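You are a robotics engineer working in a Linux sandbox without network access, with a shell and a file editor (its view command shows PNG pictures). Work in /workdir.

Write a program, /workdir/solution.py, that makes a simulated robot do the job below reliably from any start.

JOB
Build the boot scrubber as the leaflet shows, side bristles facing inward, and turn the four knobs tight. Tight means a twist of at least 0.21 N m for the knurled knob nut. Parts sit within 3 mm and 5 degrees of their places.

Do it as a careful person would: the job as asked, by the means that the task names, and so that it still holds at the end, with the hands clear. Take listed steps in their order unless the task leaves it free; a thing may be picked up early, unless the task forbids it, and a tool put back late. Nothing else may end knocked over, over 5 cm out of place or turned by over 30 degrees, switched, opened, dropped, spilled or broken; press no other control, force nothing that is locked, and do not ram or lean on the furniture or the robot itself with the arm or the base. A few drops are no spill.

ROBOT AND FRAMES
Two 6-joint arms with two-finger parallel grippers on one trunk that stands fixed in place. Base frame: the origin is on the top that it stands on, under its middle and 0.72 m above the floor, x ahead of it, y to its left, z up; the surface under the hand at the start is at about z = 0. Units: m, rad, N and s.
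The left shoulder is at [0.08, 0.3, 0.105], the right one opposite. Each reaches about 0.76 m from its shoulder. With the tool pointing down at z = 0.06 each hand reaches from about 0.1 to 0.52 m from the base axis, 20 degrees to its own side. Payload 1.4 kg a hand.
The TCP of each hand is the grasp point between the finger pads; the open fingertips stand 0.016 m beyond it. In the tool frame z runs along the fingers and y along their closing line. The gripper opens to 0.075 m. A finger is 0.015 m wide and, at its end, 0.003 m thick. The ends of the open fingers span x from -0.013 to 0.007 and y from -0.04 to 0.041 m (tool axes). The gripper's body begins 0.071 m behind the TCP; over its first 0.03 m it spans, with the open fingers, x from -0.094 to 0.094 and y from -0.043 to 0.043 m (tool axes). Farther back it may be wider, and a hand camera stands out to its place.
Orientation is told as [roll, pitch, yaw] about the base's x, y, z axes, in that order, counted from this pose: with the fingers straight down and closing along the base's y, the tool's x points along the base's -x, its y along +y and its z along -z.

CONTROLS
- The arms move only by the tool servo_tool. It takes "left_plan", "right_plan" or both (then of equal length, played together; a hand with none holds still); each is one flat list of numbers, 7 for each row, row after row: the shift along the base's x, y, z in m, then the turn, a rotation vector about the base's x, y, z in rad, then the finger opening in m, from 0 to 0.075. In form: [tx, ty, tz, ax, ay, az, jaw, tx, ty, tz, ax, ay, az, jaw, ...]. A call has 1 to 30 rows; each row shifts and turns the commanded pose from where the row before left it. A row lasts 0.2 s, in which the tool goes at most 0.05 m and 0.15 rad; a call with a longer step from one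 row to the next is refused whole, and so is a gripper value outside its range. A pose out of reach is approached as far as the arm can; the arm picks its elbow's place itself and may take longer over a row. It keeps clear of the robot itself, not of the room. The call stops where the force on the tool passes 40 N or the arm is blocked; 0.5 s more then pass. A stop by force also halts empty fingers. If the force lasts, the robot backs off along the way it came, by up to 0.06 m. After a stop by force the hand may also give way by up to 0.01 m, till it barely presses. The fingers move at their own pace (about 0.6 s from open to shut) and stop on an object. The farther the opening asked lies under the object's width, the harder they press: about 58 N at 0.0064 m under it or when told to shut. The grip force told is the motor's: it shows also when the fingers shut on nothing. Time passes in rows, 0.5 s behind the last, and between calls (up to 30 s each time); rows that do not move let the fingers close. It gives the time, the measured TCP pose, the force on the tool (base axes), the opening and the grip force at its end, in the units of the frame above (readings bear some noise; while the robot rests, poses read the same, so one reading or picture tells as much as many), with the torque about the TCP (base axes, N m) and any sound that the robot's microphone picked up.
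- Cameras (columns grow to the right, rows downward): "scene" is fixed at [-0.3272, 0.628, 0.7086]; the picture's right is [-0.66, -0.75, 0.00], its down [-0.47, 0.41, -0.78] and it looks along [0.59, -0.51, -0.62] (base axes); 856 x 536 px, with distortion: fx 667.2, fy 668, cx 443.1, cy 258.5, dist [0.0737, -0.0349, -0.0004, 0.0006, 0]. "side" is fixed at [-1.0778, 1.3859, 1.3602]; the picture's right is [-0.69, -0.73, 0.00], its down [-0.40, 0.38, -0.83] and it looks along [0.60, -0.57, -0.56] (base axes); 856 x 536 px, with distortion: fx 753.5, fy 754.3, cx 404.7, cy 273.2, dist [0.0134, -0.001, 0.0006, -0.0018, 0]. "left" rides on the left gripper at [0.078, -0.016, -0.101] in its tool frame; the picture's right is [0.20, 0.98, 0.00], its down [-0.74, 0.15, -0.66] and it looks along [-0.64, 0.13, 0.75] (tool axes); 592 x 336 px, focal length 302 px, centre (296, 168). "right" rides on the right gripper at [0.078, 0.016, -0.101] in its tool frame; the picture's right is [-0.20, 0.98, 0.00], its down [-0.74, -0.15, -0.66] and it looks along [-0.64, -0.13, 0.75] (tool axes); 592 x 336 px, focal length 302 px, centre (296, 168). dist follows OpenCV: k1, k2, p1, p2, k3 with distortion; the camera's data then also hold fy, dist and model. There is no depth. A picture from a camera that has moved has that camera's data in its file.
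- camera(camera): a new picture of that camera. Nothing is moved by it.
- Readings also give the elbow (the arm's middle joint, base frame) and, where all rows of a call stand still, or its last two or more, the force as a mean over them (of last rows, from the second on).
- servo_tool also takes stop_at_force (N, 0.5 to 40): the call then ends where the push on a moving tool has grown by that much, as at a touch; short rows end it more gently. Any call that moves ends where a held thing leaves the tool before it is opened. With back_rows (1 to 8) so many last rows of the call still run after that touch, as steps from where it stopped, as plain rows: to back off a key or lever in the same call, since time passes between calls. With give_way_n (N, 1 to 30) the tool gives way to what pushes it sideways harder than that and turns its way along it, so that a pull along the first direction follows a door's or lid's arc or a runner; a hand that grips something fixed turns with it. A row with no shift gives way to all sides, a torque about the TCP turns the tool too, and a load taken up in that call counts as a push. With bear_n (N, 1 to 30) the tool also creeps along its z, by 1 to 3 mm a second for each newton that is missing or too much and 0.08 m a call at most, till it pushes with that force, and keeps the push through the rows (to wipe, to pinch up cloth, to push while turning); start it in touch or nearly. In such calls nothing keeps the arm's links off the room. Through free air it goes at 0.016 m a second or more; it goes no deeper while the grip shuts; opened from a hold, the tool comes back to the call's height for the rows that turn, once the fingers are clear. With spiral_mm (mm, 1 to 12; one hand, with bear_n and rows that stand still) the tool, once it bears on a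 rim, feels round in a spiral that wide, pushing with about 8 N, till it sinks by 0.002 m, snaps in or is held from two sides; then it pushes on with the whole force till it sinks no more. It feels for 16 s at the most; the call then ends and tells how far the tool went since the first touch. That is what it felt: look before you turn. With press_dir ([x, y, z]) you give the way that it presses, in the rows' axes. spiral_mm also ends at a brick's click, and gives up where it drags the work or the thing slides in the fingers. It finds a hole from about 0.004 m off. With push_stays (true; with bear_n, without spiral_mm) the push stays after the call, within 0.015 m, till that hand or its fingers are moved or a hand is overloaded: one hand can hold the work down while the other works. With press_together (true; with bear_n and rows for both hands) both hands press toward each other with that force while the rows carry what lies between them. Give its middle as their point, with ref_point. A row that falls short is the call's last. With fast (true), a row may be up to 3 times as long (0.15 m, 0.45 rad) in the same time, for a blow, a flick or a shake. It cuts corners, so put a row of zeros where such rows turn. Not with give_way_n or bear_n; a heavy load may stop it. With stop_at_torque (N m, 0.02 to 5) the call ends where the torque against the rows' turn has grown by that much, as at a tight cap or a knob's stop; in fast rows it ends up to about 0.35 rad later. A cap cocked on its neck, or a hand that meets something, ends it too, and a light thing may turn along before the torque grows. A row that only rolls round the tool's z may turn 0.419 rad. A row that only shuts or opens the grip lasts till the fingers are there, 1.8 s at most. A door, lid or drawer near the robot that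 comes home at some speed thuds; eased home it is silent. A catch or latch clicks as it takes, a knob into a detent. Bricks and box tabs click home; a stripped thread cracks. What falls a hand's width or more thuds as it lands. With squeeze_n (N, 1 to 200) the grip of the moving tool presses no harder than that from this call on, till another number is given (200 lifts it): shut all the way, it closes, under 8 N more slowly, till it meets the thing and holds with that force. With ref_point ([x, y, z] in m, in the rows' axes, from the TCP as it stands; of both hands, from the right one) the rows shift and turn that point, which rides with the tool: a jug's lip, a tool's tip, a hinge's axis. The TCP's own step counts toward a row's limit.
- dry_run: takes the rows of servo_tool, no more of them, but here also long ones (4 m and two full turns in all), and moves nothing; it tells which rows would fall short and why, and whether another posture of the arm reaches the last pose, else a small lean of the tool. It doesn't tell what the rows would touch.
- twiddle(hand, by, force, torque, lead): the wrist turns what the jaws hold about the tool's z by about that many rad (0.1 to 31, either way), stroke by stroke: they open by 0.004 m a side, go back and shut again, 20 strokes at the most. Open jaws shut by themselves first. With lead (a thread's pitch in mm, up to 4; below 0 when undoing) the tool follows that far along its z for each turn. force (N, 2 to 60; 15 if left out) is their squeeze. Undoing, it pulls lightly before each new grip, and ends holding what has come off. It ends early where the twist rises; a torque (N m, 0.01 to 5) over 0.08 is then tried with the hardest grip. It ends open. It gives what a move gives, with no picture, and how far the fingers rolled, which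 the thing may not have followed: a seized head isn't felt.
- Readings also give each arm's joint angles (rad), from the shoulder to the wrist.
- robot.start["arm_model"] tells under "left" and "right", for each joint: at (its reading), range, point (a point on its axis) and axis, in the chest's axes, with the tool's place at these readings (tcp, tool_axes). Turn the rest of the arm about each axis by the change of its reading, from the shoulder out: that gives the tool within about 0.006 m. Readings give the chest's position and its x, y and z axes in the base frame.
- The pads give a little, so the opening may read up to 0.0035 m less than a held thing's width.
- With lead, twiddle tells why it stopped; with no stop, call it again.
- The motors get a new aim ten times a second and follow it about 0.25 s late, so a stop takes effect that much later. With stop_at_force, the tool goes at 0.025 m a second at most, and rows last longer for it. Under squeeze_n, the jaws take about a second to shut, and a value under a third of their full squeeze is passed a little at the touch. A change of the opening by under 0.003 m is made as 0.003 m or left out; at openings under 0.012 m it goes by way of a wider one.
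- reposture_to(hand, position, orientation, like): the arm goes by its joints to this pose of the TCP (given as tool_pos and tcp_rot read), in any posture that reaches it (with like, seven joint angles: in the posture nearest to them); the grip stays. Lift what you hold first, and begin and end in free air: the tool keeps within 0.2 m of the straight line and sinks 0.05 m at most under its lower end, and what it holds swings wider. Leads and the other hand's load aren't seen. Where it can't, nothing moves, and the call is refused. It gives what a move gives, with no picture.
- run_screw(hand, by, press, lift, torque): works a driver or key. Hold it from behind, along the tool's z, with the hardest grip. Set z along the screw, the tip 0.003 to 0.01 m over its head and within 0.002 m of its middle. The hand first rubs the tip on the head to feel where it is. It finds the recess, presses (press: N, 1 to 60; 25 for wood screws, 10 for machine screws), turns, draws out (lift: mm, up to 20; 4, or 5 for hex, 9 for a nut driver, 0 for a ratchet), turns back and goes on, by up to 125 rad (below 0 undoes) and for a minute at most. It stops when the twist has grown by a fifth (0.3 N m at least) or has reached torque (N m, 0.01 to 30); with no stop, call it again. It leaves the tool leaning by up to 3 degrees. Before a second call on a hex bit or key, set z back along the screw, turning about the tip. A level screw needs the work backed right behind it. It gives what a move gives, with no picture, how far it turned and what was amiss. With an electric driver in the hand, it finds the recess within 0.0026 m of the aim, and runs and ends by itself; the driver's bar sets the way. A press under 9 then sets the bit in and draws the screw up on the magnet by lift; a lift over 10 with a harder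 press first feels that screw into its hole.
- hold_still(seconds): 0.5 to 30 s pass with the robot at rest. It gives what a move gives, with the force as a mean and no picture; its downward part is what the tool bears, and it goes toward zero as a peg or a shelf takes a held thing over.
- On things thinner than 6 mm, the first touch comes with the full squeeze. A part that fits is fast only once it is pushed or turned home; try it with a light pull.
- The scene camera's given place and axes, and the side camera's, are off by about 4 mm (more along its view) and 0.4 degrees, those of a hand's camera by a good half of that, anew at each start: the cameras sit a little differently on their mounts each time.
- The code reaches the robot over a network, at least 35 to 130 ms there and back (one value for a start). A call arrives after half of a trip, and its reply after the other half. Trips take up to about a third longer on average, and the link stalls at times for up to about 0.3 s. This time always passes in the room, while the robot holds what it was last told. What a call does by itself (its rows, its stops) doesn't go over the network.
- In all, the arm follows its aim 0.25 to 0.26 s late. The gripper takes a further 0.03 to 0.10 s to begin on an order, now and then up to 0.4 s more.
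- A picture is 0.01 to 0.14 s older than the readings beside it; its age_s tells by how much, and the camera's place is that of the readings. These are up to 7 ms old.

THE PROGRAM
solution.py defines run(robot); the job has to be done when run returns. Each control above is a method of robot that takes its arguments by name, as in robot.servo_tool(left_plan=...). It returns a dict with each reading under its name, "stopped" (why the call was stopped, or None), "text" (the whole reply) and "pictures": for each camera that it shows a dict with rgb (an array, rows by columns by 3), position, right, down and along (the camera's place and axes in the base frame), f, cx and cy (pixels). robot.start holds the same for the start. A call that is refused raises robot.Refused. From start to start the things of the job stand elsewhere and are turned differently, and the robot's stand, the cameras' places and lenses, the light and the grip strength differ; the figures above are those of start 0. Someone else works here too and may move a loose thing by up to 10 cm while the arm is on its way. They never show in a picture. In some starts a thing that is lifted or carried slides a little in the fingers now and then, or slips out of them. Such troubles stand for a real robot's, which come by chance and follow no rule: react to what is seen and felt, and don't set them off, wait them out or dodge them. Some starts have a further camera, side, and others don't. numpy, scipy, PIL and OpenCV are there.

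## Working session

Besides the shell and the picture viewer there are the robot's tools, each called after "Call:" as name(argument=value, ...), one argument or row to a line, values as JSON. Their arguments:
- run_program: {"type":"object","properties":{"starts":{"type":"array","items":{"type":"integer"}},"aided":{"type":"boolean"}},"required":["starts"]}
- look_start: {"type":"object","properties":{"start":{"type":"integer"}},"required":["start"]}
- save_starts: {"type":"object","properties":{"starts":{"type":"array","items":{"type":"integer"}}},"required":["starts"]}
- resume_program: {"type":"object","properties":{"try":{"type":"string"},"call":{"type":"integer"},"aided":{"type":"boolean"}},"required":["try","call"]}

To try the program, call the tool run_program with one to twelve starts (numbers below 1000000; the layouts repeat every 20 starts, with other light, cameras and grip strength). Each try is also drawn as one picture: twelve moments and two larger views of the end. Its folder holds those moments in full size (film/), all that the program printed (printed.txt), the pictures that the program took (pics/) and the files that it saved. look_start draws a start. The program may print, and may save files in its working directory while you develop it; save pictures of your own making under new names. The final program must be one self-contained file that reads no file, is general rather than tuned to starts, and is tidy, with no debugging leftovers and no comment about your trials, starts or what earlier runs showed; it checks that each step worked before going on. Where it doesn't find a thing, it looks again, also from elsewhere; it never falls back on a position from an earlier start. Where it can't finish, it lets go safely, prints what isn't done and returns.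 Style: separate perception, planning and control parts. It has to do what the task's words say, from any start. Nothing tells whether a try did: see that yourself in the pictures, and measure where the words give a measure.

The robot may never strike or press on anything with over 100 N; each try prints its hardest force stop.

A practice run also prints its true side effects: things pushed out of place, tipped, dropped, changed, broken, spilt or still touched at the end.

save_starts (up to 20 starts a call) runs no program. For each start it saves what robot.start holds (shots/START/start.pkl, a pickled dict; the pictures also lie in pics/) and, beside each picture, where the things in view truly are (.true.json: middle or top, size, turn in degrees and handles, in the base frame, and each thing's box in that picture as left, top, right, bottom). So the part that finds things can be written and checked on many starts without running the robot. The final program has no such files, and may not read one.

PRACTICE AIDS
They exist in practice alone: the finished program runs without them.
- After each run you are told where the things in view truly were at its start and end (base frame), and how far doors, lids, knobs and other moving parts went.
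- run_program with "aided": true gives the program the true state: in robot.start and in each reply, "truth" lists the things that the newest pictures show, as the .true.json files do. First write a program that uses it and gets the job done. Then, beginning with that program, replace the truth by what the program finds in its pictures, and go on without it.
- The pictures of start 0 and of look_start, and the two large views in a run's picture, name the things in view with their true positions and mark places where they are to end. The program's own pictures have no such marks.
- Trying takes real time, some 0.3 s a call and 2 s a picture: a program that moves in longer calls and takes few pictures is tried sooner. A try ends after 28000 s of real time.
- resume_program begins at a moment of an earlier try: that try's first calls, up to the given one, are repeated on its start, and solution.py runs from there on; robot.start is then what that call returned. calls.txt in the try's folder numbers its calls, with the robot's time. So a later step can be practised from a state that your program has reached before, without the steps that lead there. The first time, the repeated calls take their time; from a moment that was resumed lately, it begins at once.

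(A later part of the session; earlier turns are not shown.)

```bash
cd /workdir; wc -l src/*; cat src/d_find.py
```

```text
   219 src/a_geometry.py
    78 src/b_shapes.py
   192 src/c_fit.py
   193 src/d_find.py
   139 src/d_kit.py
   165 src/e_kin.py
   247 src/f_plan.py
   195 src/g_transfer.py
   157 src/h_arm.py
   294 src/i_scout.py
   441 src/j_build.py
  2320 total
# =============================================================================
# Perception: searching pictures for things
# =============================================================================

LIKELY, SURE = 0.13, 0.3        # merits of a find


def snap(view, shape, pose, bodies, reach, count):
    """Poses up to `reach` pixels off the given one in the picture that match its edges best."""
    line = outline(view, shape, pose, bodies)
    if len(line.points) < 10:
        return []
    edges = edge_field(view.image, 1.5) * view.clear
    steps = np.arange(-reach, reach + 1, 3)
    shifts = np.stack(np.meshgrid(steps, steps), -1).reshape(-1, 1, 2)
    rolls, scores = [rotation(UP * angle) for angle in np.arange(-8, 9, 2) * DEG], []
    for roll in rolls:
        pixels = (line.pixels - view.centre) @ roll[:2, :2].T + view.centre + shifts
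        wanted = line.weights * (line.normals @ roll[:2, :2].T @ [1, 1j]) ** 2
        scores.append(sample(edges.real, pixels) @ wanted.real + sample(edges.imag, pixels) @ wanted.imag)
    best, poses = np.max(scores, 0), []
    for _ in range(count):
        index = best.argmax()
        right, down = shifts[index, 0] / view.focal * 0.9
        motion = rotation([-down, right, 0]) @ rolls[np.argmax(scores, 0)[index]]
        poses.append(view.pose @ frame(axes=motion) @ inverse(view.pose) @ pose)
        best[np.abs(shifts - shifts[index]).max((1, 2)) < 13] = -np.inf
    return poses


class Assembly:
    """The scrubber's base with the side brushes that are on it, to be fitted to a view as one."""

    PLAY = spread((0.8, 0.8, 0.5), (0.6, 0.2, 0.3))    # of a brush on its studs

    def __init__(self, base, parts):
        self.base = base
        brushes = [part for part in parts if part.fitted and part.kind.shape.vivid and len(part.kind.holes)]
        self.pieces = [(brush.kind.shape, inverse(base) @ brush.pose, self.PLAY, [part.body for part in parts if part is not brush])
                       for brush in sorted(brushes, key=lambda brush: -brush.middle[2])]
        self.pieces.append((BASE, np.eye(4), 0, [part.body for part in parts]))

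    def fit(self, view, doubt, start=None):
        """The base's pose, of which `doubt` is the covariance beforehand. Each piece that shows narrows it for the next."""
        pose, found, wanted = self.base, 0, 0
        for shape, place, play, bodies in self.pieces:
            change = adjoint(inverse(place))
            prior = change @ doubt @ change.T + play
            first, widths = (pose, NARROW) if start is None else (start, WIDE)
            fit = fit_shape(shape, first @ place, prior, [view], bodies, widths, pose @ place)
            found, wanted = found + fit.found, wanted + fit.wanted
            if fit.support > 0.65 and fit.amount > 15 or shape is BASE:
                gain = doubt @ change.T @ np.linalg.inv(prior)
                pose, start = pose @ from_twist(gain @ to_twist(inverse(pose @ place) @ fit.pose)), None
                doubt = doubt - gain @ (prior - np.linalg.inv(fit.information + np.linalg.inv(prior))) @ gain.T
        return Fit(pose, fit.information, found, wanted)

    def search(self, view, doubt, reach):
        """The best fit that lies within `reach` pixels of where the base is expected."""
        starts = [pose @ inverse(place) for shape, place, _, bodies in self.pieces
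                  for pose in snap(view, shape, self.base @ place, bodies, reach, 3 if shape is BASE else 1)]
        return max((self.fit(view, doubt, start) for start in [self.base, *starts]), key=lambda fit: fit.support)


class Chart:
    """Views laid over each other as if seen from above, to look for a shape at every place and heading."""

    CELL = 2 * MM
    STOREY = 4 * MM

    def __init__(self, views, area):
        self.views = views
        self.size = [fft.next_fast_len(int(extent / self.CELL)) for extent in area[1] - area[0]]
        self.grid = area[0] + self.CELL * np.stack(np.meshgrid(*map(np.arange, self.size), indexing="ij"), -1)
        self.layers, self.spectra = {}, {}

    def layer(self, storey):
        """The edges and the colours (HSV) at one height."""
        if storey not in self.layers:
            points = np.dstack([self.grid, np.full(self.size, storey * self.STOREY)])
            edges, colours, total = 0, 0, 1e-3
            for view in self.views:
                pixels, rays = view.project(points), view.eye - points
                distance = np.linalg.norm(rays, axis=-1)
                weight = (sample(view.clear, pixels) * (rays[..., 2] / distance ** 2) ** 2).astype(np.float32)
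                image = sample(view.image, pixels)
                edges = edges + weight * edge_field(image, 0.8)
                colours, total = colours + weight[..., None] * image, total + weight
            self.layers[storey] = edges / total, cv2.cvtColor(colours / total[..., None], cv2.COLOR_RGB2HSV)
        return self.layers[storey]

    def spectrum(self, storey, colour):
        if (storey, colour) not in self.spectra:
            edges, colours = self.layer(storey)
            self.spectra[storey, colour] = fft.fft2(colour(colours) if colour else edges)
        return self.spectra[storey, colour]

    def match(self, points, values, colour=None):
        """For a stencil of values at points: how well it fits the edges, or a colour, when shifted to each place."""
        storeys = np.round(points[:, 2] / self.STOREY).astype(int)
        cells = np.round(points[:, :2] / self.CELL).astype(int) % self.size
        total = 0
        for storey in np.unique(storeys):
            stencil = np.zeros(self.size, np.complex64)
            np.add.at(stencil, tuple(cells[storeys == storey].T), values[storeys == storey])
            total = total + self.spectrum(storey, colour) * fft.fft2(stencil).conj()
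        return fft.ifft2(total).real / np.abs(values).sum()

    def scores(self, shape, rest, headings):
        """At each place the best score of the shape, lying as at `rest` but turned, and the heading that has it."""
        sky = carry(inverse(rest), 10 * UP)
        sharp = (shape.faces * shape.flanks).sum(1) < 0.8
        upward = np.maximum(shape.faces @ rest[2, :3], shape.flanks @ rest[2, :3]) > 0.1
        outer = (shape.faces @ rest[2, :3] > 0) != (shape.flanks @ rest[2, :3] > 0)
        seen = ((sharp & upward) | outer) & ~shape.hides(sky, shape.points)
        rim, along = carry(rest, shape.points[seen]), shape.steps[seen] @ rest[:3, :3].T
        across = along[:, 0] - 1j * along[:, 1]
        across = across ** 2 / (np.abs(across) + 1e-9)
        top = carry(rest, shape.skin[~shape.hides(sky, shape.skin)])
        top[:, 2] = np.median(top[:, 2])
        best, which = np.full(self.size, -np.inf), np.zeros(self.size)
        for angle in headings:
            spin = turn(UP, angle)
            score = self.match(carry(spin, rim), across * np.exp(-2j * angle))
            score *= self.match(carry(spin, top), np.ones(len(top)), shape.colour)
            which[score > best] = angle
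            best = np.maximum(best, score)
        return best, which

    def peaks(self, shape, rest, headings, count):
        """The best places, as (score, pose)."""
        if shape.colour(self.layer(5)[1]).sum() < 20:
            return []
        best, which = self.scores(shape, rest, headings)
        cells = np.argwhere(best >= cv2.dilate(best, np.ones((9, 9), np.uint8)))
        cells = sorted(map(tuple, cells), key=lambda cell: -best[cell])[:count]
        return [(best[cell], level(*self.grid[cell], 0, which[cell]) @ rest) for cell in cells]


def settled(kind, pose):
    """A fitted pose of a loose part, no lower than the bench, and level if it nearly lies as it would on a level top."""
    middle = carry(pose, kind.shape.middle)
    if kind.phases and abs(pose[2, 2]) < 0.9:
        pose = pose @ turn(UP, np.arctan2(-pose[2, 1], -pose[2, 0]))
    ups = np.array([(pose @ symmetry)[:3, :3] @ way.pose[2, :3] for symmetry in kind.symmetries for way in kind.rests])
    levelled = turn_about(middle, np.cross(ups[ups[:, 2].argmax()], UP)) @ pose
    change = np.linalg.norm(carry(levelled, kind.shape.corners) - carry(pose, kind.shape.corners), axis=1).max()
    pose = levelled if change < 3 * MM else pose
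    return shift(z=max(-carry(pose, kind.shape.corners)[:, 2].min(), 0)) @ pose


def spot(kind, chart, bodies, count, floors):
    """Parts of a kind that stand clear of the bodies and of each other, as (merit, pose), the most convincing first."""
    shape, trials, finds = kind.shape, [], []
    for way in kind.rests:
        if not kind.phases and sum(merit > SURE for merit, _ in finds) >= count:
            break
        candidates = [peak for floor in floors for peak in chart.peaks(shape, shift(z=floor) @ way.pose, way.headings, 4 * count + 8)]
        tried = []
        for score, pose in sorted(candidates, key=lambda pair: -pair[0]):
            if score < 0.8 * LIKELY or len(tried) >= 2 * count + 4:
                break
            if not overlaps(shape, pose, bodies) and sum(overlaps(shape, pose, [body]) for body in tried) < 2:
                tried.append((shape, pose))
                fit = fit_shape(shape, pose, spread(4, 6), chart.views, bodies, widths=(4, 3, 2, 1.5, 1.3))
                unhidden = fit.wanted.sum() / sum([outline(view, shape, fit.pose).weights.sum() for view in chart.views], 5)
                if carry(fit.pose, shape.corners)[:, 2].min() > -6 * MM and not overlaps(shape, fit.pose, bodies):
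                    trials.append((min(fit.support, 1.3 * fit.weakest) * min(2 * unhidden, 1), score, fit.pose))
        finds = []
        for quality, _, pose in sorted(trials, key=lambda trial: -trial[0]):
            if not overlaps(shape, pose, [(shape, other) for _, other in finds]):
                score = max(score for _, score, other in trials if overlaps(shape, pose, [(shape, other)]))
                finds.append((quality * score, pose))
    return sorted((find for find in finds if find[0] > LIKELY), key=lambda find: -find[0])


def locate(kind, pose, prior, views, bodies, tries=8):
    """The best fit of a part near a pose. It is tried from further starts till it is convincing."""
    starts = np.random.default_rng(0).multivariate_normal(np.zeros(6), 2 * prior, tries) * (np.arange(tries) > 0)[:, None]
    fits = []
    for start in starts:
        for phase in kind.phases or [0]:
            spin = turn(UP, phase)
            doubt = adjoint(spin).T @ prior @ adjoint(spin) + spread(0, (0, 0, 20 * (len(kind.phases) > 1)))
            fits.append(fit_shape(kind.shape, pose @ from_twist(start) @ spin, doubt, views, bodies, WIDE, pose @ spin))
        best = max(fits, key=lambda fit: fit.support * fit.amount)
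        if best.support > 0.7:
            break
    if kind.phases:
        best.pose = frame(best.pose[:3, 3], rotation(np.cross(pose[:3, 2], best.pose[:3, 2])) @ pose[:3, :3])
    return best
```

```bash
cd /workdir; cat src/i_scout.py
```

```text
# =============================================================================
# Control: keeping track of the things on the bench
# =============================================================================

def slide(base, pose):
    """How far the studs have slid if the base has gone to a pose."""
    studs = np.c_[STUDS, np.full(4, STUD_TOP / 2)] * MM
    return np.linalg.norm((carry(pose, studs) - carry(base, studs))[:, :2], axis=1).max()


class Scout:
    """Finds the base and the parts, and lets one arm at a time work."""

    SIGHTINGS = 8
    PARKING_ANGLE = 0.45
    SLIDING = spread((8, 8, 0), (0, 0, 3))      # of a base that may have been pushed

    def __init__(self, link, arms):
        self.link, self.arms = link, arms
        self.scene = Scene([arm.calibration.chain.foot for arm in arms])
        self.parked = set()
        self.visited = []       # the tools' poses at the lookouts
        x, y = np.meshgrid(*[np.arange(low + 0.03, high - 0.03, 0.025) for low, high in BENCH.T])
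        self.grid = np.c_[x.ravel(), y.ravel(), np.full(x.size, 0.02)]
        self.interest = np.zeros(len(self.grid))    # in each point of the grid

    def park(self, arm):
        if arm not in self.parked:
            foot = arm.calibration.chain.foot
            pose = turn_about(foot, UP * np.sign(foot[1]) * self.PARKING_ANGLE) @ arm.calibration.tool(arm.reach.high)
            arm.travel(pose, self.scene.terrain())
            self.parked.add(arm)

    def use(self, arm):
        for other in self.arms:
            if other is not arm:
                self.park(other)
        self.parked.discard(arm)
        return arm

    def arm_of(self, reach):
        return self.use(next(arm for arm in self.arms if arm.reach is reach))

    def visit(self, arm, lookout, terrain):
        """The view from a lookout with the fingers open, or None if the arm doesn't get there."""
        arm.jaw = OPEN
        try:
            self.use(arm).travel(arm.reach.lookouts[lookout], terrain, 0.028)
        except Setback as setback:
            print(setback)
            return None
        self.visited.append(arm.pose)
        return arm.look()

    def view_of(self, points, *without):
        """An arm and its view from where it sees some points, and the base as well."""
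        terrain, options = self.scene.terrain(), []
        bodies = [(shape, inverse(pose)) for shape, pose in self.scene.bodies(*without) if shape is not BASE]
        for arm in self.arms:
            reach = arm.reach
            efforts = reach.effort(arm.joints, arm.calibration.solve(reach.lookouts)[0]) + 25 * (arm in self.parked)
            merits = reach.sights(reach.lookouts, points).mean(1) * reach.random.uniform(0.85, 1, len(efforts))
            merits *= (0.2 + np.minimum(reach.sights(reach.lookouts, self.scene.marks).mean(1), 0.4)) * (1 - 0.01 * efforts)
            for tool in self.visited[-2:]:
                merits *= np.minimum(0.3 + np.linalg.norm((reach.lookouts - tool)[:, :3] @ reach.mount[:, 3], axis=1) / 0.15, 1)
            for lookout in reach.best_lookouts(merits, terrain, 0.03, 12):
                eye = (reach.lookouts[lookout] @ reach.mount)[:3, 3]
                hidden = np.any([shape.hides(carry(back, eye), carry(back, points)) for shape, back in bodies], 0)
                options.append((merits[lookout] * (1 - hidden.mean()), arm, lookout))
        for _, arm, lookout in sorted(options, key=lambda option: -option[0])[:4]:
            view = self.visit(arm, lookout, terrain)
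            if view:
                return arm, view
        raise Setback("no place to look from was reached")

    # ---- the base

    def guess_base(self):
        """Poses that the base may have, as the scene camera shows it."""
        picture = self.link.picture("scene")
        chart = Chart([View(picture, camera_pose(picture))], np.array([[0, -0.35], [0.62, 0.45]]))
        return [pose for _, pose in chart.peaks(BASE, np.eye(4), np.arange(-90, 90, 3) * DEG, 3)]

    def calibrate(self, arm):
        """Looks at the base from all round to learn the arm's errors, and tells whether that worked."""
        calibration, reach, base = arm.calibration, arm.reach, self.scene.base
        terrain, joints = self.scene.terrain(), calibration.solve(reach.lookouts)[0]
        shares = np.minimum(reach.sights(reach.lookouts, self.scene.marks).mean(1), 0.45)
        misses = 0
        while len(calibration.sightings) < self.SIGHTINGS and misses < 4 + len(calibration.sightings):
            early = len(calibration.sightings) < 2
            merits = shares + 0.2 * reach.random.random(len(shares)) - early * (reach.lookouts[:, 2, 3] < 0.19)
            lookout = max(reach.best_lookouts(merits, terrain, 0.03, 60), key=lambda i: (
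                calibration.lesson(joints[i], reach.lookouts[i] @ reach.mount, base) - 0.06 * reach.effort(arm.joints, joints[i])))
            view = self.visit(arm, lookout, terrain)
            fit = view and Assembly(base, []).search(
                view, calibration.doubt(arm.joints, view.pose, base) + spread(2, 0.5), 75 if early else 45)
            note('sight', arm.side, fit and (round(fit.support, 2), round(fit.amount), to_twist(inverse(base) @ fit.pose) / SC))  #DBG
            if fit and fit.support > 0.73 and fit.amount > 100:
                calibration.record(arm.joints, view.pose, fit)
                calibration.learn(base)
            else:
                misses += 1
                shares[lookout] = -1
        return len(calibration.sightings) >= self.SIGHTINGS - 2

    def find_base(self):
        """Finds the base, and calibrates the arms against it."""
        scene = self.scene
        for arm in self.arms:
            arm.go(shift(z=0.05) @ turn_about(arm.pose[:3, 3], -0.3 * Y_AXIS) @ arm.pose)
            self.park(arm)
        for guess in itertools.chain.from_iterable(self.guess_base() for _ in range(2)):
            note('guess', guess[:3, 3] / MM, heading(guess) / DEG)  #DBG
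            scene.base = scene.leaflet = guess
            if all(self.calibrate(arm) for arm in self.arms):
                break
            for arm in self.arms:
                arm.calibration.forget()
        else:
            raise Failure("the scrubber's base wasn't found")
        calibrations = [arm.calibration for arm in self.arms]
        read = np.mean([calibration.chain.foot for calibration in calibrations], 0) * [1, 1, 0]
        true = np.mean([carry(calibration.seat, calibration.chain.foot) for calibration in calibrations], 0)
        stand = level(*true[:2], 0, np.mean([calibration.yaw for calibration in calibrations])) @ frame(-read)
        scene.base = scene.leaflet = inverse(stand) @ scene.base
        for calibration in calibrations:
            calibration.learn(scene.base)
            note('cal', calibration.values / np.r_[[DEG] * 9, SC, SC])  #DBG
        note('base', scene.base[:3, 3] / MM, heading(scene.base) / DEG)  #DBG
        aside = np.abs(carry(inverse(scene.base), self.grid)[:, 1]) > 0.12
        self.interest = 1.0 * (aside & (self.grid[:, 0] > 0.1) & (self.grid[:, 0] < 0.57))

    def see_base(self, arm, view, *without):
        """A fit of the base to a view. It is only sought farther off if it doesn't show well where it should."""
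        base = self.scene.base
        assembly = Assembly(base, [part for part in self.scene.parts if part not in without])
        doubt = 4 * arm.calibration.sensitivity(arm.joints, view.pose, base)[1] + spread(1.2, (0.12, 0.12, 0.2))
        fit = assembly.fit(view, doubt)
        if fit.support < 0.7 and fit.wanted.sum() > 120:
            other = assembly.search(view, doubt + self.SLIDING, 60)
            fit = other if other.support > max(fit.support + 0.12, 0.68) else fit
        note('   base', round(fit.support, 2), round(fit.amount), to_twist(inverse(base) @ fit.pose) / SC, round(slide(base, fit.pose) / MM, 1))  #DBG
        return fit

    def base_in(self, arm, view, *without):
        """The motion that takes what a view shows to its place against the base; None if the base has moved."""
        fit = self.see_base(arm, view, *without)
        if fit.support > 0.5 and slide(self.scene.base, fit.pose) < (9 if fit.support > 0.72 else 4) * MM:
            return self.scene.base @ inverse(fit.pose)
        return np.eye(4) if fit.wanted.sum() < 60 else None

    def follow_base(self):
        """Makes sure of where the base stands, and finds it anew if it has moved."""
        scene, known = self.scene, self.scene.base

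        def guesses():
            yield known
            yield from self.guess_base()

        try:
            for guess in guesses():
                scene.move_base(guess)
                poses = []
                for attempt in range(8):
                    fit = self.see_base(*self.view_of(scene.marks))
                    if fit.support > 0.62 and fit.amount > 80:
                        if slide(known, fit.pose) < 2 * MM:
                            return
                        poses.append(np.r_[fit.pose[:2, 3], known[2, 3], heading(fit.pose)])
                        agreeing = [pose for pose in poses if slide(level(*pose), fit.pose) < 3 * MM]
                        scene.move_base(level(*np.mean(agreeing, 0)))
                        if len(agreeing) == 3:
                            note('BASE NOW', scene.base[:3, 3] / MM, heading(scene.base) / DEG)  #DBG
                            known = scene.base
                            return
                    elif attempt - len(poses) >= 2:
                        break
        finally:
            scene.move_base(known)
        raise Setback("the scrubber's base wasn't seen clearly")

    # ---- loose parts

    def sweep(self, arm, mine):
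        """Views that between them show what is of interest among some points of the grid."""
        reach, terrain, views = arm.reach, self.scene.terrain(), []
        sights, joints = reach.sights(reach.lookouts, self.grid[mine]), arm.calibration.solve(reach.lookouts)[0]
        for _ in range(int(np.clip(self.interest[mine].sum() / 40, 3, 8))):
            gains = sights @ self.interest[mine] * (1 - 0.008 * reach.effort(arm.joints, joints))
            lookout = reach.best_lookouts(gains * reach.random.uniform(0.95, 1, len(gains)), terrain, 0.03)[0]
            view = self.visit(arm, lookout, terrain)
            self.interest[mine] *= 1 - 0.6 * sights[lookout]
            views += [view] if view else []
        return views

    def search(self, floors):
        """Looks for the missing parts wherever there is interest, lying at any of some heights."""
        scene, finds = self.scene, []
        distances = [np.linalg.norm(self.grid - arm.calibration.chain.foot, axis=1) for arm in self.arms]
        fixed = Terrain([*scene.fixtures, (LEAFLET, scene.leaflet)]).room(np.array([*map(frame, self.grid)]), np.zeros((1, 3))) <= 0
        self.interest[fixed | (np.min(distances, 0) > 0.6) | (np.min(distances, 0) < 0.07)] = 0
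        for arm, distance in sorted(zip(self.arms, distances), key=lambda pair: pair[0] in self.parked):
            mine = (distance == np.min(distances, 0)) & (self.interest > 0.2)
            views = self.sweep(arm, mine) if self.interest[mine].sum() > 12 else []
            if views:
                area = np.array([self.grid[mine].min(0) - 0.07, self.grid[mine].max(0) + 0.07])[:, :2]
                chart = Chart(views, area)
                solid = [body for body in scene.bodies() if body[0] is not BASE] + [(BASE, scene.base)]
                for kind, count in scene.missing().items():
                    spotted = spot(kind, chart, solid, count, floors)
                    solid += [(kind.shape, pose) for merit, pose in spotted[:count] if merit > SURE]
                    finds += [(merit * scene.credit(kind, pose), kind, pose) for merit, pose in spotted]
        for merit, kind, pose in sorted(finds, key=lambda find: -find[0]):
            wanted = kind in scene.missing() and merit > LIKELY and not overlaps(kind.shape, pose, scene.bodies())
            if wanted:
                scene.parts.append(Part(kind, settled(kind, pose)))
            note('find' if wanted else 'skip', round(merit, 2), describe(Part(kind, pose)))  #DBG

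    def find_missing(self, rounds):
        """Searches till no part is missing, from the second round on all over the bench."""
        for attempt in range(rounds):
            if self.scene.missing():
                self.interest += 0.5 * (attempt > 0 or self.interest.max() < 0.5)
                self.search((0, BOARD_TOP, 0.026, 0.05)[:2 + 2 * (attempt > 0)])
        self.interest *= 0.3

    def lose(self, part):
        """Forgets a part that isn't where it was thought to be, and raises the interest around there."""
        self.scene.parts.remove(part)
        self.interest += np.clip(2 - np.linalg.norm((self.grid - part.middle)[:, :2], axis=1) / (0.08 + part.kind.shape.box.max() / 2), 0, 1)

    def confirm(self, part, view, closely=True):
        """Tells whether a view shows a loose part, and fits it anew if it has shifted or is looked at `closely`."""
        kind, bodies, centre = part.kind, self.scene.bodies(part), frame(part.middle)
        strict = closely and not overlaps(kind.shape, part.pose, self.scene.phantoms)
        needed = 0.45 if not strict else 0.8 if kind.shape.vivid else 0.55
        fit, shifted = locate(kind, part.pose, spread_about(centre, part.pose, 1.3, (0.5, 0.5, 0.7)), [view], bodies, 1), False
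        if fit.support < max(needed, 0.75):
            other = locate(kind, part.pose, spread_about(centre, part.pose, (4, 4, 2.5), (3, 3, 4)), [view], bodies)
            if other.support > max(fit.support + 0.1, needed + 0.05):
                fit, shifted = other, True
        note('confirm', kind.name, round(fit.support, 2), round(fit.weakest, 2), round(fit.amount), (carry(fit.pose, kind.shape.middle) - part.middle) / MM, rotation_vector(fit.pose[:3, :3] @ part.pose[:3, :3].T) / DEG)  #DBG
        shown = fit.support > needed and fit.weakest > 0.35 * strict
        if shown and (closely or shifted):
            part.pose = fit.pose
        return shown

    def check_around(self, arm, target):
        """Makes sure that the part under the hand and its neighbours are still where they were."""
        view, gone = arm.look(), []
        for part in list(self.scene.parts):
            shown = outline(view, part.kind.shape, part.pose, self.scene.bodies(part)).weights.sum()
            near = part.kind.shape.distance(carry(inverse(part.pose), target.middle[None]))[0] < 0.08
            if (part is target or near and not part.fitted and shown > 30) and not self.confirm(part, view, part is target):
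                self.lose(part)
                self.scene.phantoms.append(part.body)
                gone.append(part.kind.name)
        if gone:
            raise Setback(f"not where it was seen: {', '.join(gone)}")

    # ---- fitted parts

    def inspect(self, part):
        """Makes sure that a part lies on the seat that it was let go over, looking from further sides while in doubt."""
        scene, kind, views, fit = self.scene, part.kind, [], None
        place = inverse(scene.base) @ part.pose
        for attempt in range(5):
            arm, view = self.view_of(carry(part.pose, kind.shape.points[::4]), part)
            correction = self.base_in(arm, view)
            if correction is None or attempt == 0 and slide(scene.base, correction @ scene.base) > 2.5 * MM:
                self.follow_base()
                views = views if gap(part.pose, scene.base @ place)[0] < 0.1 * MM else []
                part.pose = scene.base @ place
                continue
            view.pose = correction @ view.pose
            views.append(view)
            prior = spread_about(frame(part.middle), part.pose, (1.5, 1.5, 4), (3, 2, 1))
            fit = locate(kind, part.pose, prior, views, scene.bodies(part))
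            marks = kind.holes if len(kind.holes) else kind.shape.box[kind.shape.box[:, 2] == 0]
            misses = np.linalg.norm(carry(fit.pose, marks) - carry(part.pose, marks), axis=1)
            levers = np.c_[np.tile(UP, (len(marks), 1)), np.cross(marks, UP)]
            doubts = np.sqrt(np.diag(levers @ np.linalg.solve(fit.information + np.linalg.inv(prior), levers.T)))
            note('VERIFY', kind.name, len(views), round(fit.support, 2), round(fit.amount), (fit.pose - part.pose)[:3, 3] / MM, misses / MM, doubts / MM)  #DBG
            if fit.support > 0.5 and (misses + doubts * (len(views) < 3)).max() < 4 * MM:
                part.fitted = True
                return
        if fit is None or fit.support < 0.5:
            self.lose(part)
            raise Setback(f"the {kind.name} doesn't show on its seat")
        part.pose = fit.pose
        raise Setback(f"the {kind.name} isn't down on its seat")
```

```bash
cd /workdir; cat src/j_build.py
```

```text
# =============================================================================
# Control: taking, fitting and turning parts
# =============================================================================

class Fitter:
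    """The moves by which a hand takes a part, and fits it or sets it down."""

    GRIP = 50               # N
    CLEARANCE = 3.5 * MM    # under a part while it is lined up
    # Shifts to try (mm), along and across the camera's line of sight: to get a part on, and to free it where it catches.
    PECKS = [(0, 0), (0, 0), (1.2, 0), (-1.2, 0), (0, 1), (0, -1), (0, 0), (2.4, 0), (-2.4, 0), (3.6, 0), (-3.6, 0)]
    NUDGES = [(0, 0), (3, 0), (-3, 0), (0, 2.5), (0, -2.5), (5, 0), (-5, 0), (3, 3), (-3, -3), (3, -3), (-3, 3), (0, 0)]

    def __init__(self, scout):
        self.scout, self.scene = scout, scout.scene

    # ---- a part in the hand

    def pick(self, arm, part, grasp, stop):
        part.pose = stop.pose
        hold, planned = inverse(stop.pose) @ stop.tool, part.middle
        arm.jaw = min(grasp.width + 2 * TAKE_GAP, OPEN)
        arm.travel(arm.reach.hover(stop.tool, 0.04, 0.07), self.scene.terrain())
        self.scout.check_around(arm, part)
        arm.go(drawn_back(part.pose @ hold, 0.024))
        self.scout.check_around(arm, part)
        tool = part.pose @ hold
        if np.linalg.norm(part.middle - planned) > 0.012 or arm.calibration.solve(tool)[1] < 0:
            part.pose = settled(part.kind, part.pose)
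            raise Setback(f"the {part.kind.name} has moved")
        arm.go(drawn_back(tool, 0.02), tool, step=0.012, touching=True)
        note('down', to_twist(inverse(tool) @ arm.pose) / SC)  #DBG
        if gap(arm.pose, tool)[0] > 5 * MM:
            raise Setback(f"the fingers didn't get round the {part.kind.name}")
        short = from_twist(to_twist(inverse(arm.pose) @ tool) * [1, 0, 1, 0, 1, 0])     # the pads put the rest right
        arm.grip(0, squeeze_n=self.GRIP)
        note('shut', arm.opening / MM, grasp.width / MM)  #DBG
        arm.load, arm.held, arm.origin = part, short @ inverse(grasp.pose), arm.pose
        if part.kind in (SOLE, BLUE_SIDE) and abs(carry(part.pose, part.kind.shape.corners)[:, 2] - BOARD_TOP).min() < 4 * MM:
            self.scene.vacate(part.middle[:2])
        arm.go(arm.reach.hover(tool, 0.04, 0.06), step=0.02)
        if not grasp.width - 7 * MM < arm.opening < grasp.width + 4 * MM:
            raise Setback(f"the {part.kind.name} isn't in the fingers as it should be")
        self.see_load(arm, arm.look(), 2.0)

    def see_load(self, arm, view, doubt=1.0):
        """Measures how the part lies in the fingers. `doubt` is about how many mm it may have shifted."""
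        part, tool = arm.load, arm.pose
        turns = np.array([0.3, 0.5, 0.3] if part.kind.phases else [0.6, 1.8, 0.6])

        def sought(shifts, turns, tries):
            prior = spread_about(np.eye(4), arm.held, shifts * np.array([1, 0.6, 1]), turns)
            return locate(part.kind, tool @ arm.held, prior, [view], self.scene.bodies(part), tries)

        fit = sought(doubt, doubt * turns, 1)
        if fit.support < (0.75 if doubt >= 1 else 0.5):
            slipped = sought(3.5, (1.5, 4, 1.5), 25 if fit.support < 0.5 else 8)
            fit = slipped if slipped.support > fit.support + 0.1 else fit
        note('  load', part.kind.name, doubt, round(fit.support, 2), round(fit.amount), to_twist(inverse(tool) @ fit.pose @ inverse(arm.held)) / SC)  #DBG
        if fit.support < 0.35:
            raise Setback(f"the {part.kind.name} doesn't show in the fingers")
        part.pose, arm.held = fit.pose, inverse(tool) @ fit.pose
        view.riders.append(part.body)

    def measure(self, arm, doubt=1.0):
        """The motion from where the held part seems to be to where it is, and that true pose."""
        view = arm.look()
        self.see_load(arm, view, doubt)
        correction = self.scout.base_in(arm, view, arm.load)
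        if correction is None:
            raise Setback("the base isn't where it was")
        return correction, correction @ arm.load.pose

    def release(self, arm):
        part = arm.load
        part.pose = arm.pose @ arm.held
        arm.grip(KNOB_OPENING if part.kind is NUT else arm.opening + 2 * RELEASE_GAP + 1.5 * MM)
        arm.load = None
        return part

    def set_down(self, arm, stop, measure=True):
        arm.travel(arm.reach.hover(stop.tool, 0.04, 0.06), self.scene.terrain(arm.load))
        if measure:
            self.see_load(arm, arm.look())
        tool = stop.pose @ inverse(arm.held)
        arm.settle(shift(z=0.008) @ tool, step=0.02)
        arm.go(shift(z=-1 * MM) @ tool, step=0.004, touching=True)
        early = (arm.pose - tool)[2, 3]
        if early > 1.5 * MM:
            tool = shift(z=early) @ tool
            arm.go(tool, touching=True)
        note('set down', round(early / MM, 1), arm.reading('wrist_force'))  #DBG
        part = self.release(arm)
        arm.go(drawn_back(tool, 0.02), arm.reach.hover(tool, 0.04, 0.06), step=0.02)
        if stop.topples or not self.scout.confirm(part, arm.look()):
            self.scout.lose(part)
        part.pose = settled(part.kind, part.pose)

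    def unload(self, arm):
        """Sets down what the hand holds, on the bare bench or else where it came from."""
        part = arm.load
        part.pose = arm.pose @ arm.held
        if arm.is_empty():
            arm.load = None
            self.scout.lose(part)
            return
        transfer = Transfer(part.kind, self.scene, self.scene.terrain(part))
        stop = transfer.nearest_stage(arm.reach, Grasp(inverse(arm.held), arm.opening))
        if np.isinf(stop.cost):
            stop = Stop(0, shift(z=2 * MM) @ arm.origin @ arm.held, arm.origin)
        self.set_down(arm, stop, measure=False)

    # ---- fitting

    def line_up(self, arm, target):
        """Brings the held part to a pose over the base, and gives the tool's pose for that."""
        kind = arm.load.kind
        tolerance = (0.6 if kind is NUT else 0.8 if kind is SPACER else 1.2) * MM
        for _ in range(3):
            correction, pose = self.measure(arm, 0.3)
            goal = inverse(correction) @ target @ inverse(arm.held)
            misses = carry(pose, kind.marks) - carry(target, kind.marks)
            note('  line', (misses / MM).round(1).tolist(), rotation_vector(pose[:3, :3] @ target[:3, :3].T) / DEG)  #DBG
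            if np.linalg.norm(misses[:, :2], axis=1).max() < tolerance and np.abs(misses[:, 2]).max() < 2.5 * MM:
                break
            arm.settle(goal, step=0.02)
        return goal

    def offsets(self, arm, shifts):
        sight = arm.pose[:3, :3] @ arm.reach.mount[:3, 3]
        axes = rotation(UP * np.arctan2(sight[1], sight[0]))
        return [frame(axes[:, :2] @ offset * MM) for offset in shifts]

    def approach(self, arm, stop):
        """Brings the held part close over where it first meets the scrubber, and gives that pose of the part."""
        kind = arm.load.kind
        entry = shift(z=kind.entry - stop.pose[2, 3]) @ stop.pose
        heights = (0.012, 0.028) if len(kind.holes) else (0.04, 0.05)
        arm.travel(arm.reach.hover(entry @ inverse(arm.held), *heights), self.scene.terrain(arm.load))
        correction, _ = self.measure(arm)
        arm.settle(inverse(correction) @ shift(z=self.CLEARANCE) @ entry @ inverse(arm.held), step=0.02)
        return entry

    def enter(self, arm, stop):
        """Gets the held part started on its studs, and gives the tool's pose that would put it at the stop.

        A round part's distance from the camera is measured poorly. Where it comes to stand on
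        the stud's top, the depth that it seems to have tells by how much.
        """
        kind, entry, touches = arm.load.kind, self.approach(arm, stop), []
        depth, enough = (7 * MM, 1.9 * MM) if kind is NUT else (11 * MM, 5 * MM)
        for offset in self.offsets(arm, self.PECKS):
            top = np.clip(min(touches) + 0.2 * MM, -1.6 * MM, 1.6 * MM) if touches and kind.phases else 0
            error = 1.3 * top * unit(entry[:3, 3] - (arm.pose @ arm.reach.mount)[:3, 3])
            target = offset @ frame(error + self.CLEARANCE * UP) @ entry
            goal = self.line_up(arm, target)
            arm.go(shift(z=-self.CLEARANCE - depth) @ goal, step=0.004, touching=True)
            correction, pose = self.measure(arm)
            touches.append(kind.entry - carry(pose, kind.marks)[:, 2].max())
            note('peck', kind.name, (target - entry)[:2, 3] / MM, 'seen', (kind.entry - carry(pose, kind.marks)[:, 2]) / MM, 'at', (pose[:2, 3] - entry[:2, 3]) / MM, 'tool z', round(arm.pose[2, 3] / MM, 1))  #DBG
            if touches[-1] - top > enough and np.linalg.norm((pose - entry)[:2, 3]) < 5 * MM:
                if kind.phases:
                    arm.held = inverse(arm.pose) @ frame([*(entry - pose)[:2, 3], top]) @ arm.pose @ arm.held
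                return inverse(correction) @ stop.pose @ inverse(arm.held)
            arm.go(shift(z=2 * MM) @ goal, step=0.008)
        raise Setback(f"the {kind.name} doesn't go on")

    def slide_on(self, arm, stop):
        """Slides the held part down its studs, and rocks it free where it catches."""
        tool = self.enter(arm, stop)
        offsets = self.offsets(arm, self.NUDGES)

        def height():
            return (arm.pose - tool)[2, 3]

        while True:
            goal = max(height() - 0.03, -1.5 * MM)
            arm.go((offsets[0] if height() > 0.035 else blend(np.eye(4), offsets[0], 0.5)) @ shift(z=goal) @ tool, step=0.012, touching=True)
            note('  lower', round(goal / MM), to_twist(inverse(shift(z=goal) @ tool) @ arm.pose) / SC, round((height() - goal) / MM, 1), arm.reading('wrist_force'))  #DBG
            if height() - goal > 11 * MM:
                note('JAM', arm.load.kind.name, round(height() / MM), self.NUDGES[-len(offsets)])  #DBG
                offsets.pop(0)
                if not offsets:
                    raise Setback(f"the {arm.load.kind.name} sticks on its way down")
                arm.go(offsets[0] @ shift(z=height() + 8 * MM) @ tool, step=0.012, touching=True)
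            elif goal < 0:
                return

    def lay_in(self, arm, stop):
        """Lays the held sole brush between its ribs, with a rub to either side in case an end rests on one."""
        above = shift(z=self.CLEARANCE) @ self.approach(arm, stop)
        tool = shift(z=(stop.pose - above)[2, 3]) @ self.line_up(arm, above)
        arm.go(*[frame(way * MM * stop.seat[:3, 0] - 3 * MM * UP) @ tool for way in (0, -3.5, 3.5, 0)], step=0.004, touching=True)

    def start_knob(self, arm, stop):
        """Turns the held knob onto its thread till it holds against a pull."""
        for _ in range(3):
            free = self.enter(arm, stop)
            tool, _ = arm.swing(shift(z=-7 * MM) @ free, (free @ arm.held)[:3, 3], -FIRST_TURN, touching=True)
            arm.move(shift(z=13 * MM) @ tool, step=0.004, touching=True)
            note('pull', (arm.pose - free)[2, 3] / MM, arm.reading('wrist_force'), arm.opening / MM)  #DBG
            if (arm.pose - free)[2, 3] < 0.5 * MM:
                arm.move(shift(z=4 * MM) @ tool, step=0.004, touching=True)
                return
            arm.go(arm.reach.hover(arm.pose, 0.008, 0.02), step=0.01)
        raise Setback("the knob doesn't take the thread")

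    def fit(self, arm, stop):
        """Puts the held part on its seat. One that slips out right over it is looked for there, too."""
        kind = arm.load.kind
        try:
            (self.start_knob if kind is NUT else self.lay_in if kind is SOLE else self.slide_on)(arm, stop)
        except Setback as setback:
            if np.linalg.norm((arm.pose @ arm.held - stop.pose)[:2, 3]) > 6 * MM or not arm.is_empty():
                raise
            print(setback)
            note('DROPPED over the seat', setback)  #DBG
        part = self.release(arm)
        if kind is NUT:
            part.pose, part.fitted = frame([*stop.seat[:2, 3], NUT.entry - KNOB_LEAD_IN]), True
            arm.go(arm.reach.hover(arm.pose, 0.015, 0.04), step=0.02)
        else:
            part.pose = shift(z=(stop.seat - stop.pose)[2, 3]) @ stop.pose
            arm.move(shift(z=0.02) @ arm.pose, step=0.012, touching=True)
            self.scout.inspect(part)


class Turner:
    """The moves by which a hand turns the knobs that are on their studs."""

    GRIP = 50               # N
    SNUG = 0.33             # N m at which a stroke stops
    TIGHT = 0.4             # N m as read: the 0.21 that is asked, the wrist's friction and a margin
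    NOISE = 0.15            # N m by which a single reading may be off
    STIFFNESS = 9.0         # N m of the wrist for each rad that it is held back

    def __init__(self, scout):
        self.scout, self.scene = scout, scout.scene

    def see_knob(self, arm, knob):
        """Where the hand's camera has a knob on its stud, in terms of the arm's own poses."""
        view = arm.look()
        fit = locate(NUT, knob.pose, spread((2, 2, 2), (0.5, 0.5, 0)), [view], self.scene.bodies(knob))
        correction = self.scout.base_in(arm, view)
        if correction is None:
            raise Setback("the base isn't where it was")
        miss = (correction @ fit.pose - knob.pose)[:3, 3]
        note('knob', round(fit.support, 2), round(fit.amount), 'counted', round(knob.pose[2, 3] / MM, 1), 'miss', miss / MM)  #DBG
        if fit.support < 0.4 or np.linalg.norm(miss[:2]) > 6 * MM:
            self.scout.lose(knob)
            raise Setback("the knob isn't on its stud")
        if miss[2] > 3 * MM:
            knob.pose = shift(z=miss[2]) @ knob.pose
        return (inverse(correction) @ knob.pose + fit.pose)[:3, 3] / 2

    def lean_on(self, arm, axis):
        """Turns the held knob on by small steps, and tells whether the twist has reached what makes it tight."""
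        tool, lacking = arm.pose, self.TIGHT
        for _ in range(20):
            before, lacking = lacking, self.TIGHT - arm.twist(axis)
            note('  lean', round(arm.twist(axis), 2), 'lag', rotation_vector(arm.pose[:3, :3] @ tool[:3, :3].T) / DEG, 'yaw', round(heading(arm.pose) / DEG, 1), arm.reading('wrist_force'), jt(arm))  #DBG
            if max(before, lacking) <= 0 or lacking < -self.NOISE:
                return True
            tool = turn_about(axis, -UP * (lacking / self.STIFFNESS + 1.5 * DEG if lacking > 0 else 0.5 * DEG)) @ tool
            if arm.move(tool, touching=True):
                break
        return False

    def screw(self, knob, most, pace):
        """Turns a knob clockwise, stroke by stroke, till it is tight but by `most` at the most. Gives the angle."""
        seat = frame([*knob.pose[:2, 3], NUT.seats[0][2, 3]])
        stroke = longest_stroke([arm.reach for arm in self.scout.arms], seat, self.scene.terrain(knob))
        if stroke is None:
            raise Failure("a knob is out of reach")
        arm = self.scout.arm_of(stroke.reach)
        note('stroke', arm.side, knob.pose[:3, 3] / MM, NUT.grasps.index(stroke.grasp), round(stroke.first / DEG), round(stroke.angle / DEG))  #DBG
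        arm.jaw, total = KNOB_OPENING, 0.0
        arm.travel(arm.reach.hover(level(*knob.pose[:3, 3], stroke.first) @ stroke.grasp.pose, 0.018, 0.04), self.scene.terrain())
        for count in range(int(most / stroke.angle) + 6):
            if count % 4 == 0:
                axis = self.see_knob(arm, knob)
            tool = level(*axis, stroke.first) @ stroke.grasp.pose
            arm.settle(tool, step=0.015)
            arm.grip(0, squeeze_n=self.GRIP)
            if abs(arm.opening - stroke.grasp.width) > 4 * MM:
                arm.grip(KNOB_OPENING)
                raise Setback("the fingers didn't get hold of the knob")
            angle = min(stroke.angle, most - total)
            _, stop = arm.swing(tool, axis, -angle, -PITCH * angle / TURN, touching=True, pace=pace, stop_at_torque=self.SNUG)
            twist = arm.twist(axis)  #DBG
            knob.tight = bool(stop) and knob.pose[2, 3] < seat[2, 3] + 4 * MM and self.lean_on(arm, axis)
            turned = (0.3 - heading(arm.pose @ inverse(tool))) % TURN - 0.3
            note('turn', count, stop and stop[:60], round(turned / DEG), 'twist', round(twist, 2), 'off', (arm.pose @ inverse(stroke.grasp.pose))[:3, 3] / MM - axis / MM, arm.reading('wrist_force'), 'tight' * knob.tight)  #DBG
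            arm.grip(KNOB_OPENING)
            total, fall = total + turned, shift(z=-PITCH * turned / TURN)
            axis, knob.pose = carry(fall, axis), fall @ knob.pose
            if knob.tight or total > most - 15 * DEG:
                arm.go(arm.reach.hover(arm.pose, 0.018, 0.04), step=0.02)
                return total
            arm.swing(level(*axis, stroke.first - turned) @ stroke.grasp.pose, axis, turned)
        raise Setback("the knob turns hard")


# =============================================================================
# Control: the job
# =============================================================================

class Builder:
    """Chooses step after step from what is known of the scene, and recovers from setbacks."""

    PATIENCE = 40           # steps without a further part on the scrubber; a setback counts threefold
    SLACK = 1.1 * MM        # left under each knob till all are on, since one that presses alone tips up the bar

    def __init__(self, robot):
        link = Link(robot)
        self.scout = Scout(link, [Arm(link, side) for side in ("left", "right")])
        self.scene, self.fitter, self.turner = self.scout.scene, Fitter(self.scout), Turner(self.scout)
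        self.setbacks = Counter()       # that each part, and each pair of reach and grasp, has led to

    def plan(self, kind):
        """A transfer of a part of a kind, and its first leg. Parts that lie in the way come first."""
        scene, reaches = self.scene, [arm.reach for arm in self.scout.arms]
        if scene.missing() and (self.scout.interest.max() > 0.5 or not scene.loose(kind)):
            self.scout.find_missing(2 if scene.loose(kind) else 3)
        loose = scene.loose(kind)
        if not loose:
            raise Failure(f"no further {kind.name} was found")
        for parts, lifted in [*[([part], [part]) for part in loose if scene.astray(part)], (loose, [])]:
            transfer = Transfer(kind, scene, scene.terrain(*lifted))
            choice = transfer.choose(reaches, parts, self.setbacks)
            if choice:
                return transfer, choice
        for part in loose:
            self.scout.lose(part)
        self.scout.interest += 0.5
        self.setbacks[kind] += 1
        raise (Setback if self.setbacks[kind] < 4 else Failure)(f"no way was found to take a {kind.name} to its seat")

    def advance(self, kind):
        """Takes a part of a kind, and fits it or sets it down where it can be taken better."""
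        transfer, (part, reach, grasp, stop) = self.plan(kind)
        arm = self.scout.arm_of(reach)
        note('PICK', arm.side, describe(part), 'grasp', kind.grasps.index(grasp), 'cost', round(transfer.cost, 1), round(stop.cost, 1))  #DBG
        try:
            self.fitter.pick(arm, part, grasp, stop)
            transfer.terrain = self.scene.terrain(part)
            stop = transfer.destination(reach, Grasp(inverse(arm.held), grasp.width, precise=grasp.precise))
            if np.isinf(stop.cost):
                raise Setback(f"the {kind.name} can't be brought anywhere as it is held")
            note('TO', stop.seat is not None, stop.pose[:3, 3] / MM, round(stop.cost, 1))  #DBG
            (self.fitter.set_down if stop.seat is None else self.fitter.fit)(arm, stop)
        except Setback:
            self.setbacks.update([part, (reach, grasp)])
            if self.setbacks[part] > 1 and arm.load is None and part in self.scene.loose(kind) and not self.scene.astray(part):
                self.scout.lose(part)
            raise

    def excess(self, knob):
        """The angle by which a knob can be turned before only its slack is left."""
        return (knob.pose[2, 3] - NUT.seats[0][2, 3] - self.SLACK) / PITCH * TURN

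    def run_down(self, knob):
        self.turner.screw(knob, self.excess(knob), 1.0)

    def tighten(self, knob):
        """Turns a knob tight. If it gives, the others may have come loose, and are tried again in turn."""
        turned = self.turner.screw(knob, 3 * TURN, 0.45)
        note('TIGHTENED', round(turned / DEG), knob.tight)  #DBG
        for other in self.scene.fitted(NUT):
            other.tight &= other is knob or turned < 20 * DEG
        self.scene.parts.sort(key=lambda part: part is knob)

    def next_step(self):
        """What is to be done next, as a function with its argument; None when the job is done."""
        knobs = [knob for knob in self.scene.fitted(NUT) if not knob.tight]
        steps = [(self.run_down, knob) for knob in knobs if self.excess(knob) > 45 * DEG]
        steps += [(self.advance, kind) for kind in KINDS if self.scene.open_seats(kind)]
        return next(iter(steps + [(self.tighten, knob) for knob in knobs]), None)

    def free_hands(self):
        for arm in self.scout.arms:
            if arm.load:
                self.fitter.unload(arm)
            arm.rise(self.scene.terrain())

    def withdraw(self):
        self.free_hands()
        for arm in self.scout.arms:
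            self.scout.park(arm)

    def persist(self, *actions):
        """Does some actions, from the first again after a setback."""
        for _ in range(4):
            try:
                for action in actions:
                    action()
                return
            except Setback as setback:
                print(f"{setback}; trying again")
                note('SETBACK in recovery', setback)  #DBG
                last = setback
        raise Failure(last)

    def build(self):
        self.persist(self.scout.find_base); checkpoint(self)  #DBG
        #REL self.persist(self.scout.find_base)
        self.scout.find_missing(3)
        efforts = Counter()
        while step := self.next_step():
            checkpoint(self)  #DBG
            stage = len(self.scene.fitted(*KINDS))
            efforts[stage] += 1
            if efforts[stage] > self.PATIENCE:
                raise Failure("trying again doesn't help")
            try:
                step[0](step[1])
            except Setback as setback:
                print(f"{setback}; trying again")
                note('SETBACK', setback)  #DBG
                efforts[stage] += 2
                self.persist(self.free_hands, self.scout.follow_base)

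    def undone(self):
        """What is still to do, in words."""
        counts = {f"{kind.name} to fit": len(kind.seats) - len(self.scene.fitted(kind)) for kind in KINDS}
        counts["knob to turn tight"] = len(NUT.seats) - sum(knob.tight for knob in self.scene.fitted(NUT))
        return ", ".join(f"{count} x {task}" for task, count in counts.items() if count)


def run(robot):
    builder = Builder(robot)
    try:
        builder.build()
        print("The boot scrubber is built, and its four knobs are tight.")
    except Failure as failure:
        print(f"Giving up: {failure}. Not done: {builder.undone()}.")
        note('FAILURE', failure)  #DBG
    try:
        builder.persist(builder.withdraw)
    except Failure as failure:
        print(f"The hands couldn't be taken clear: {failure}.")
```

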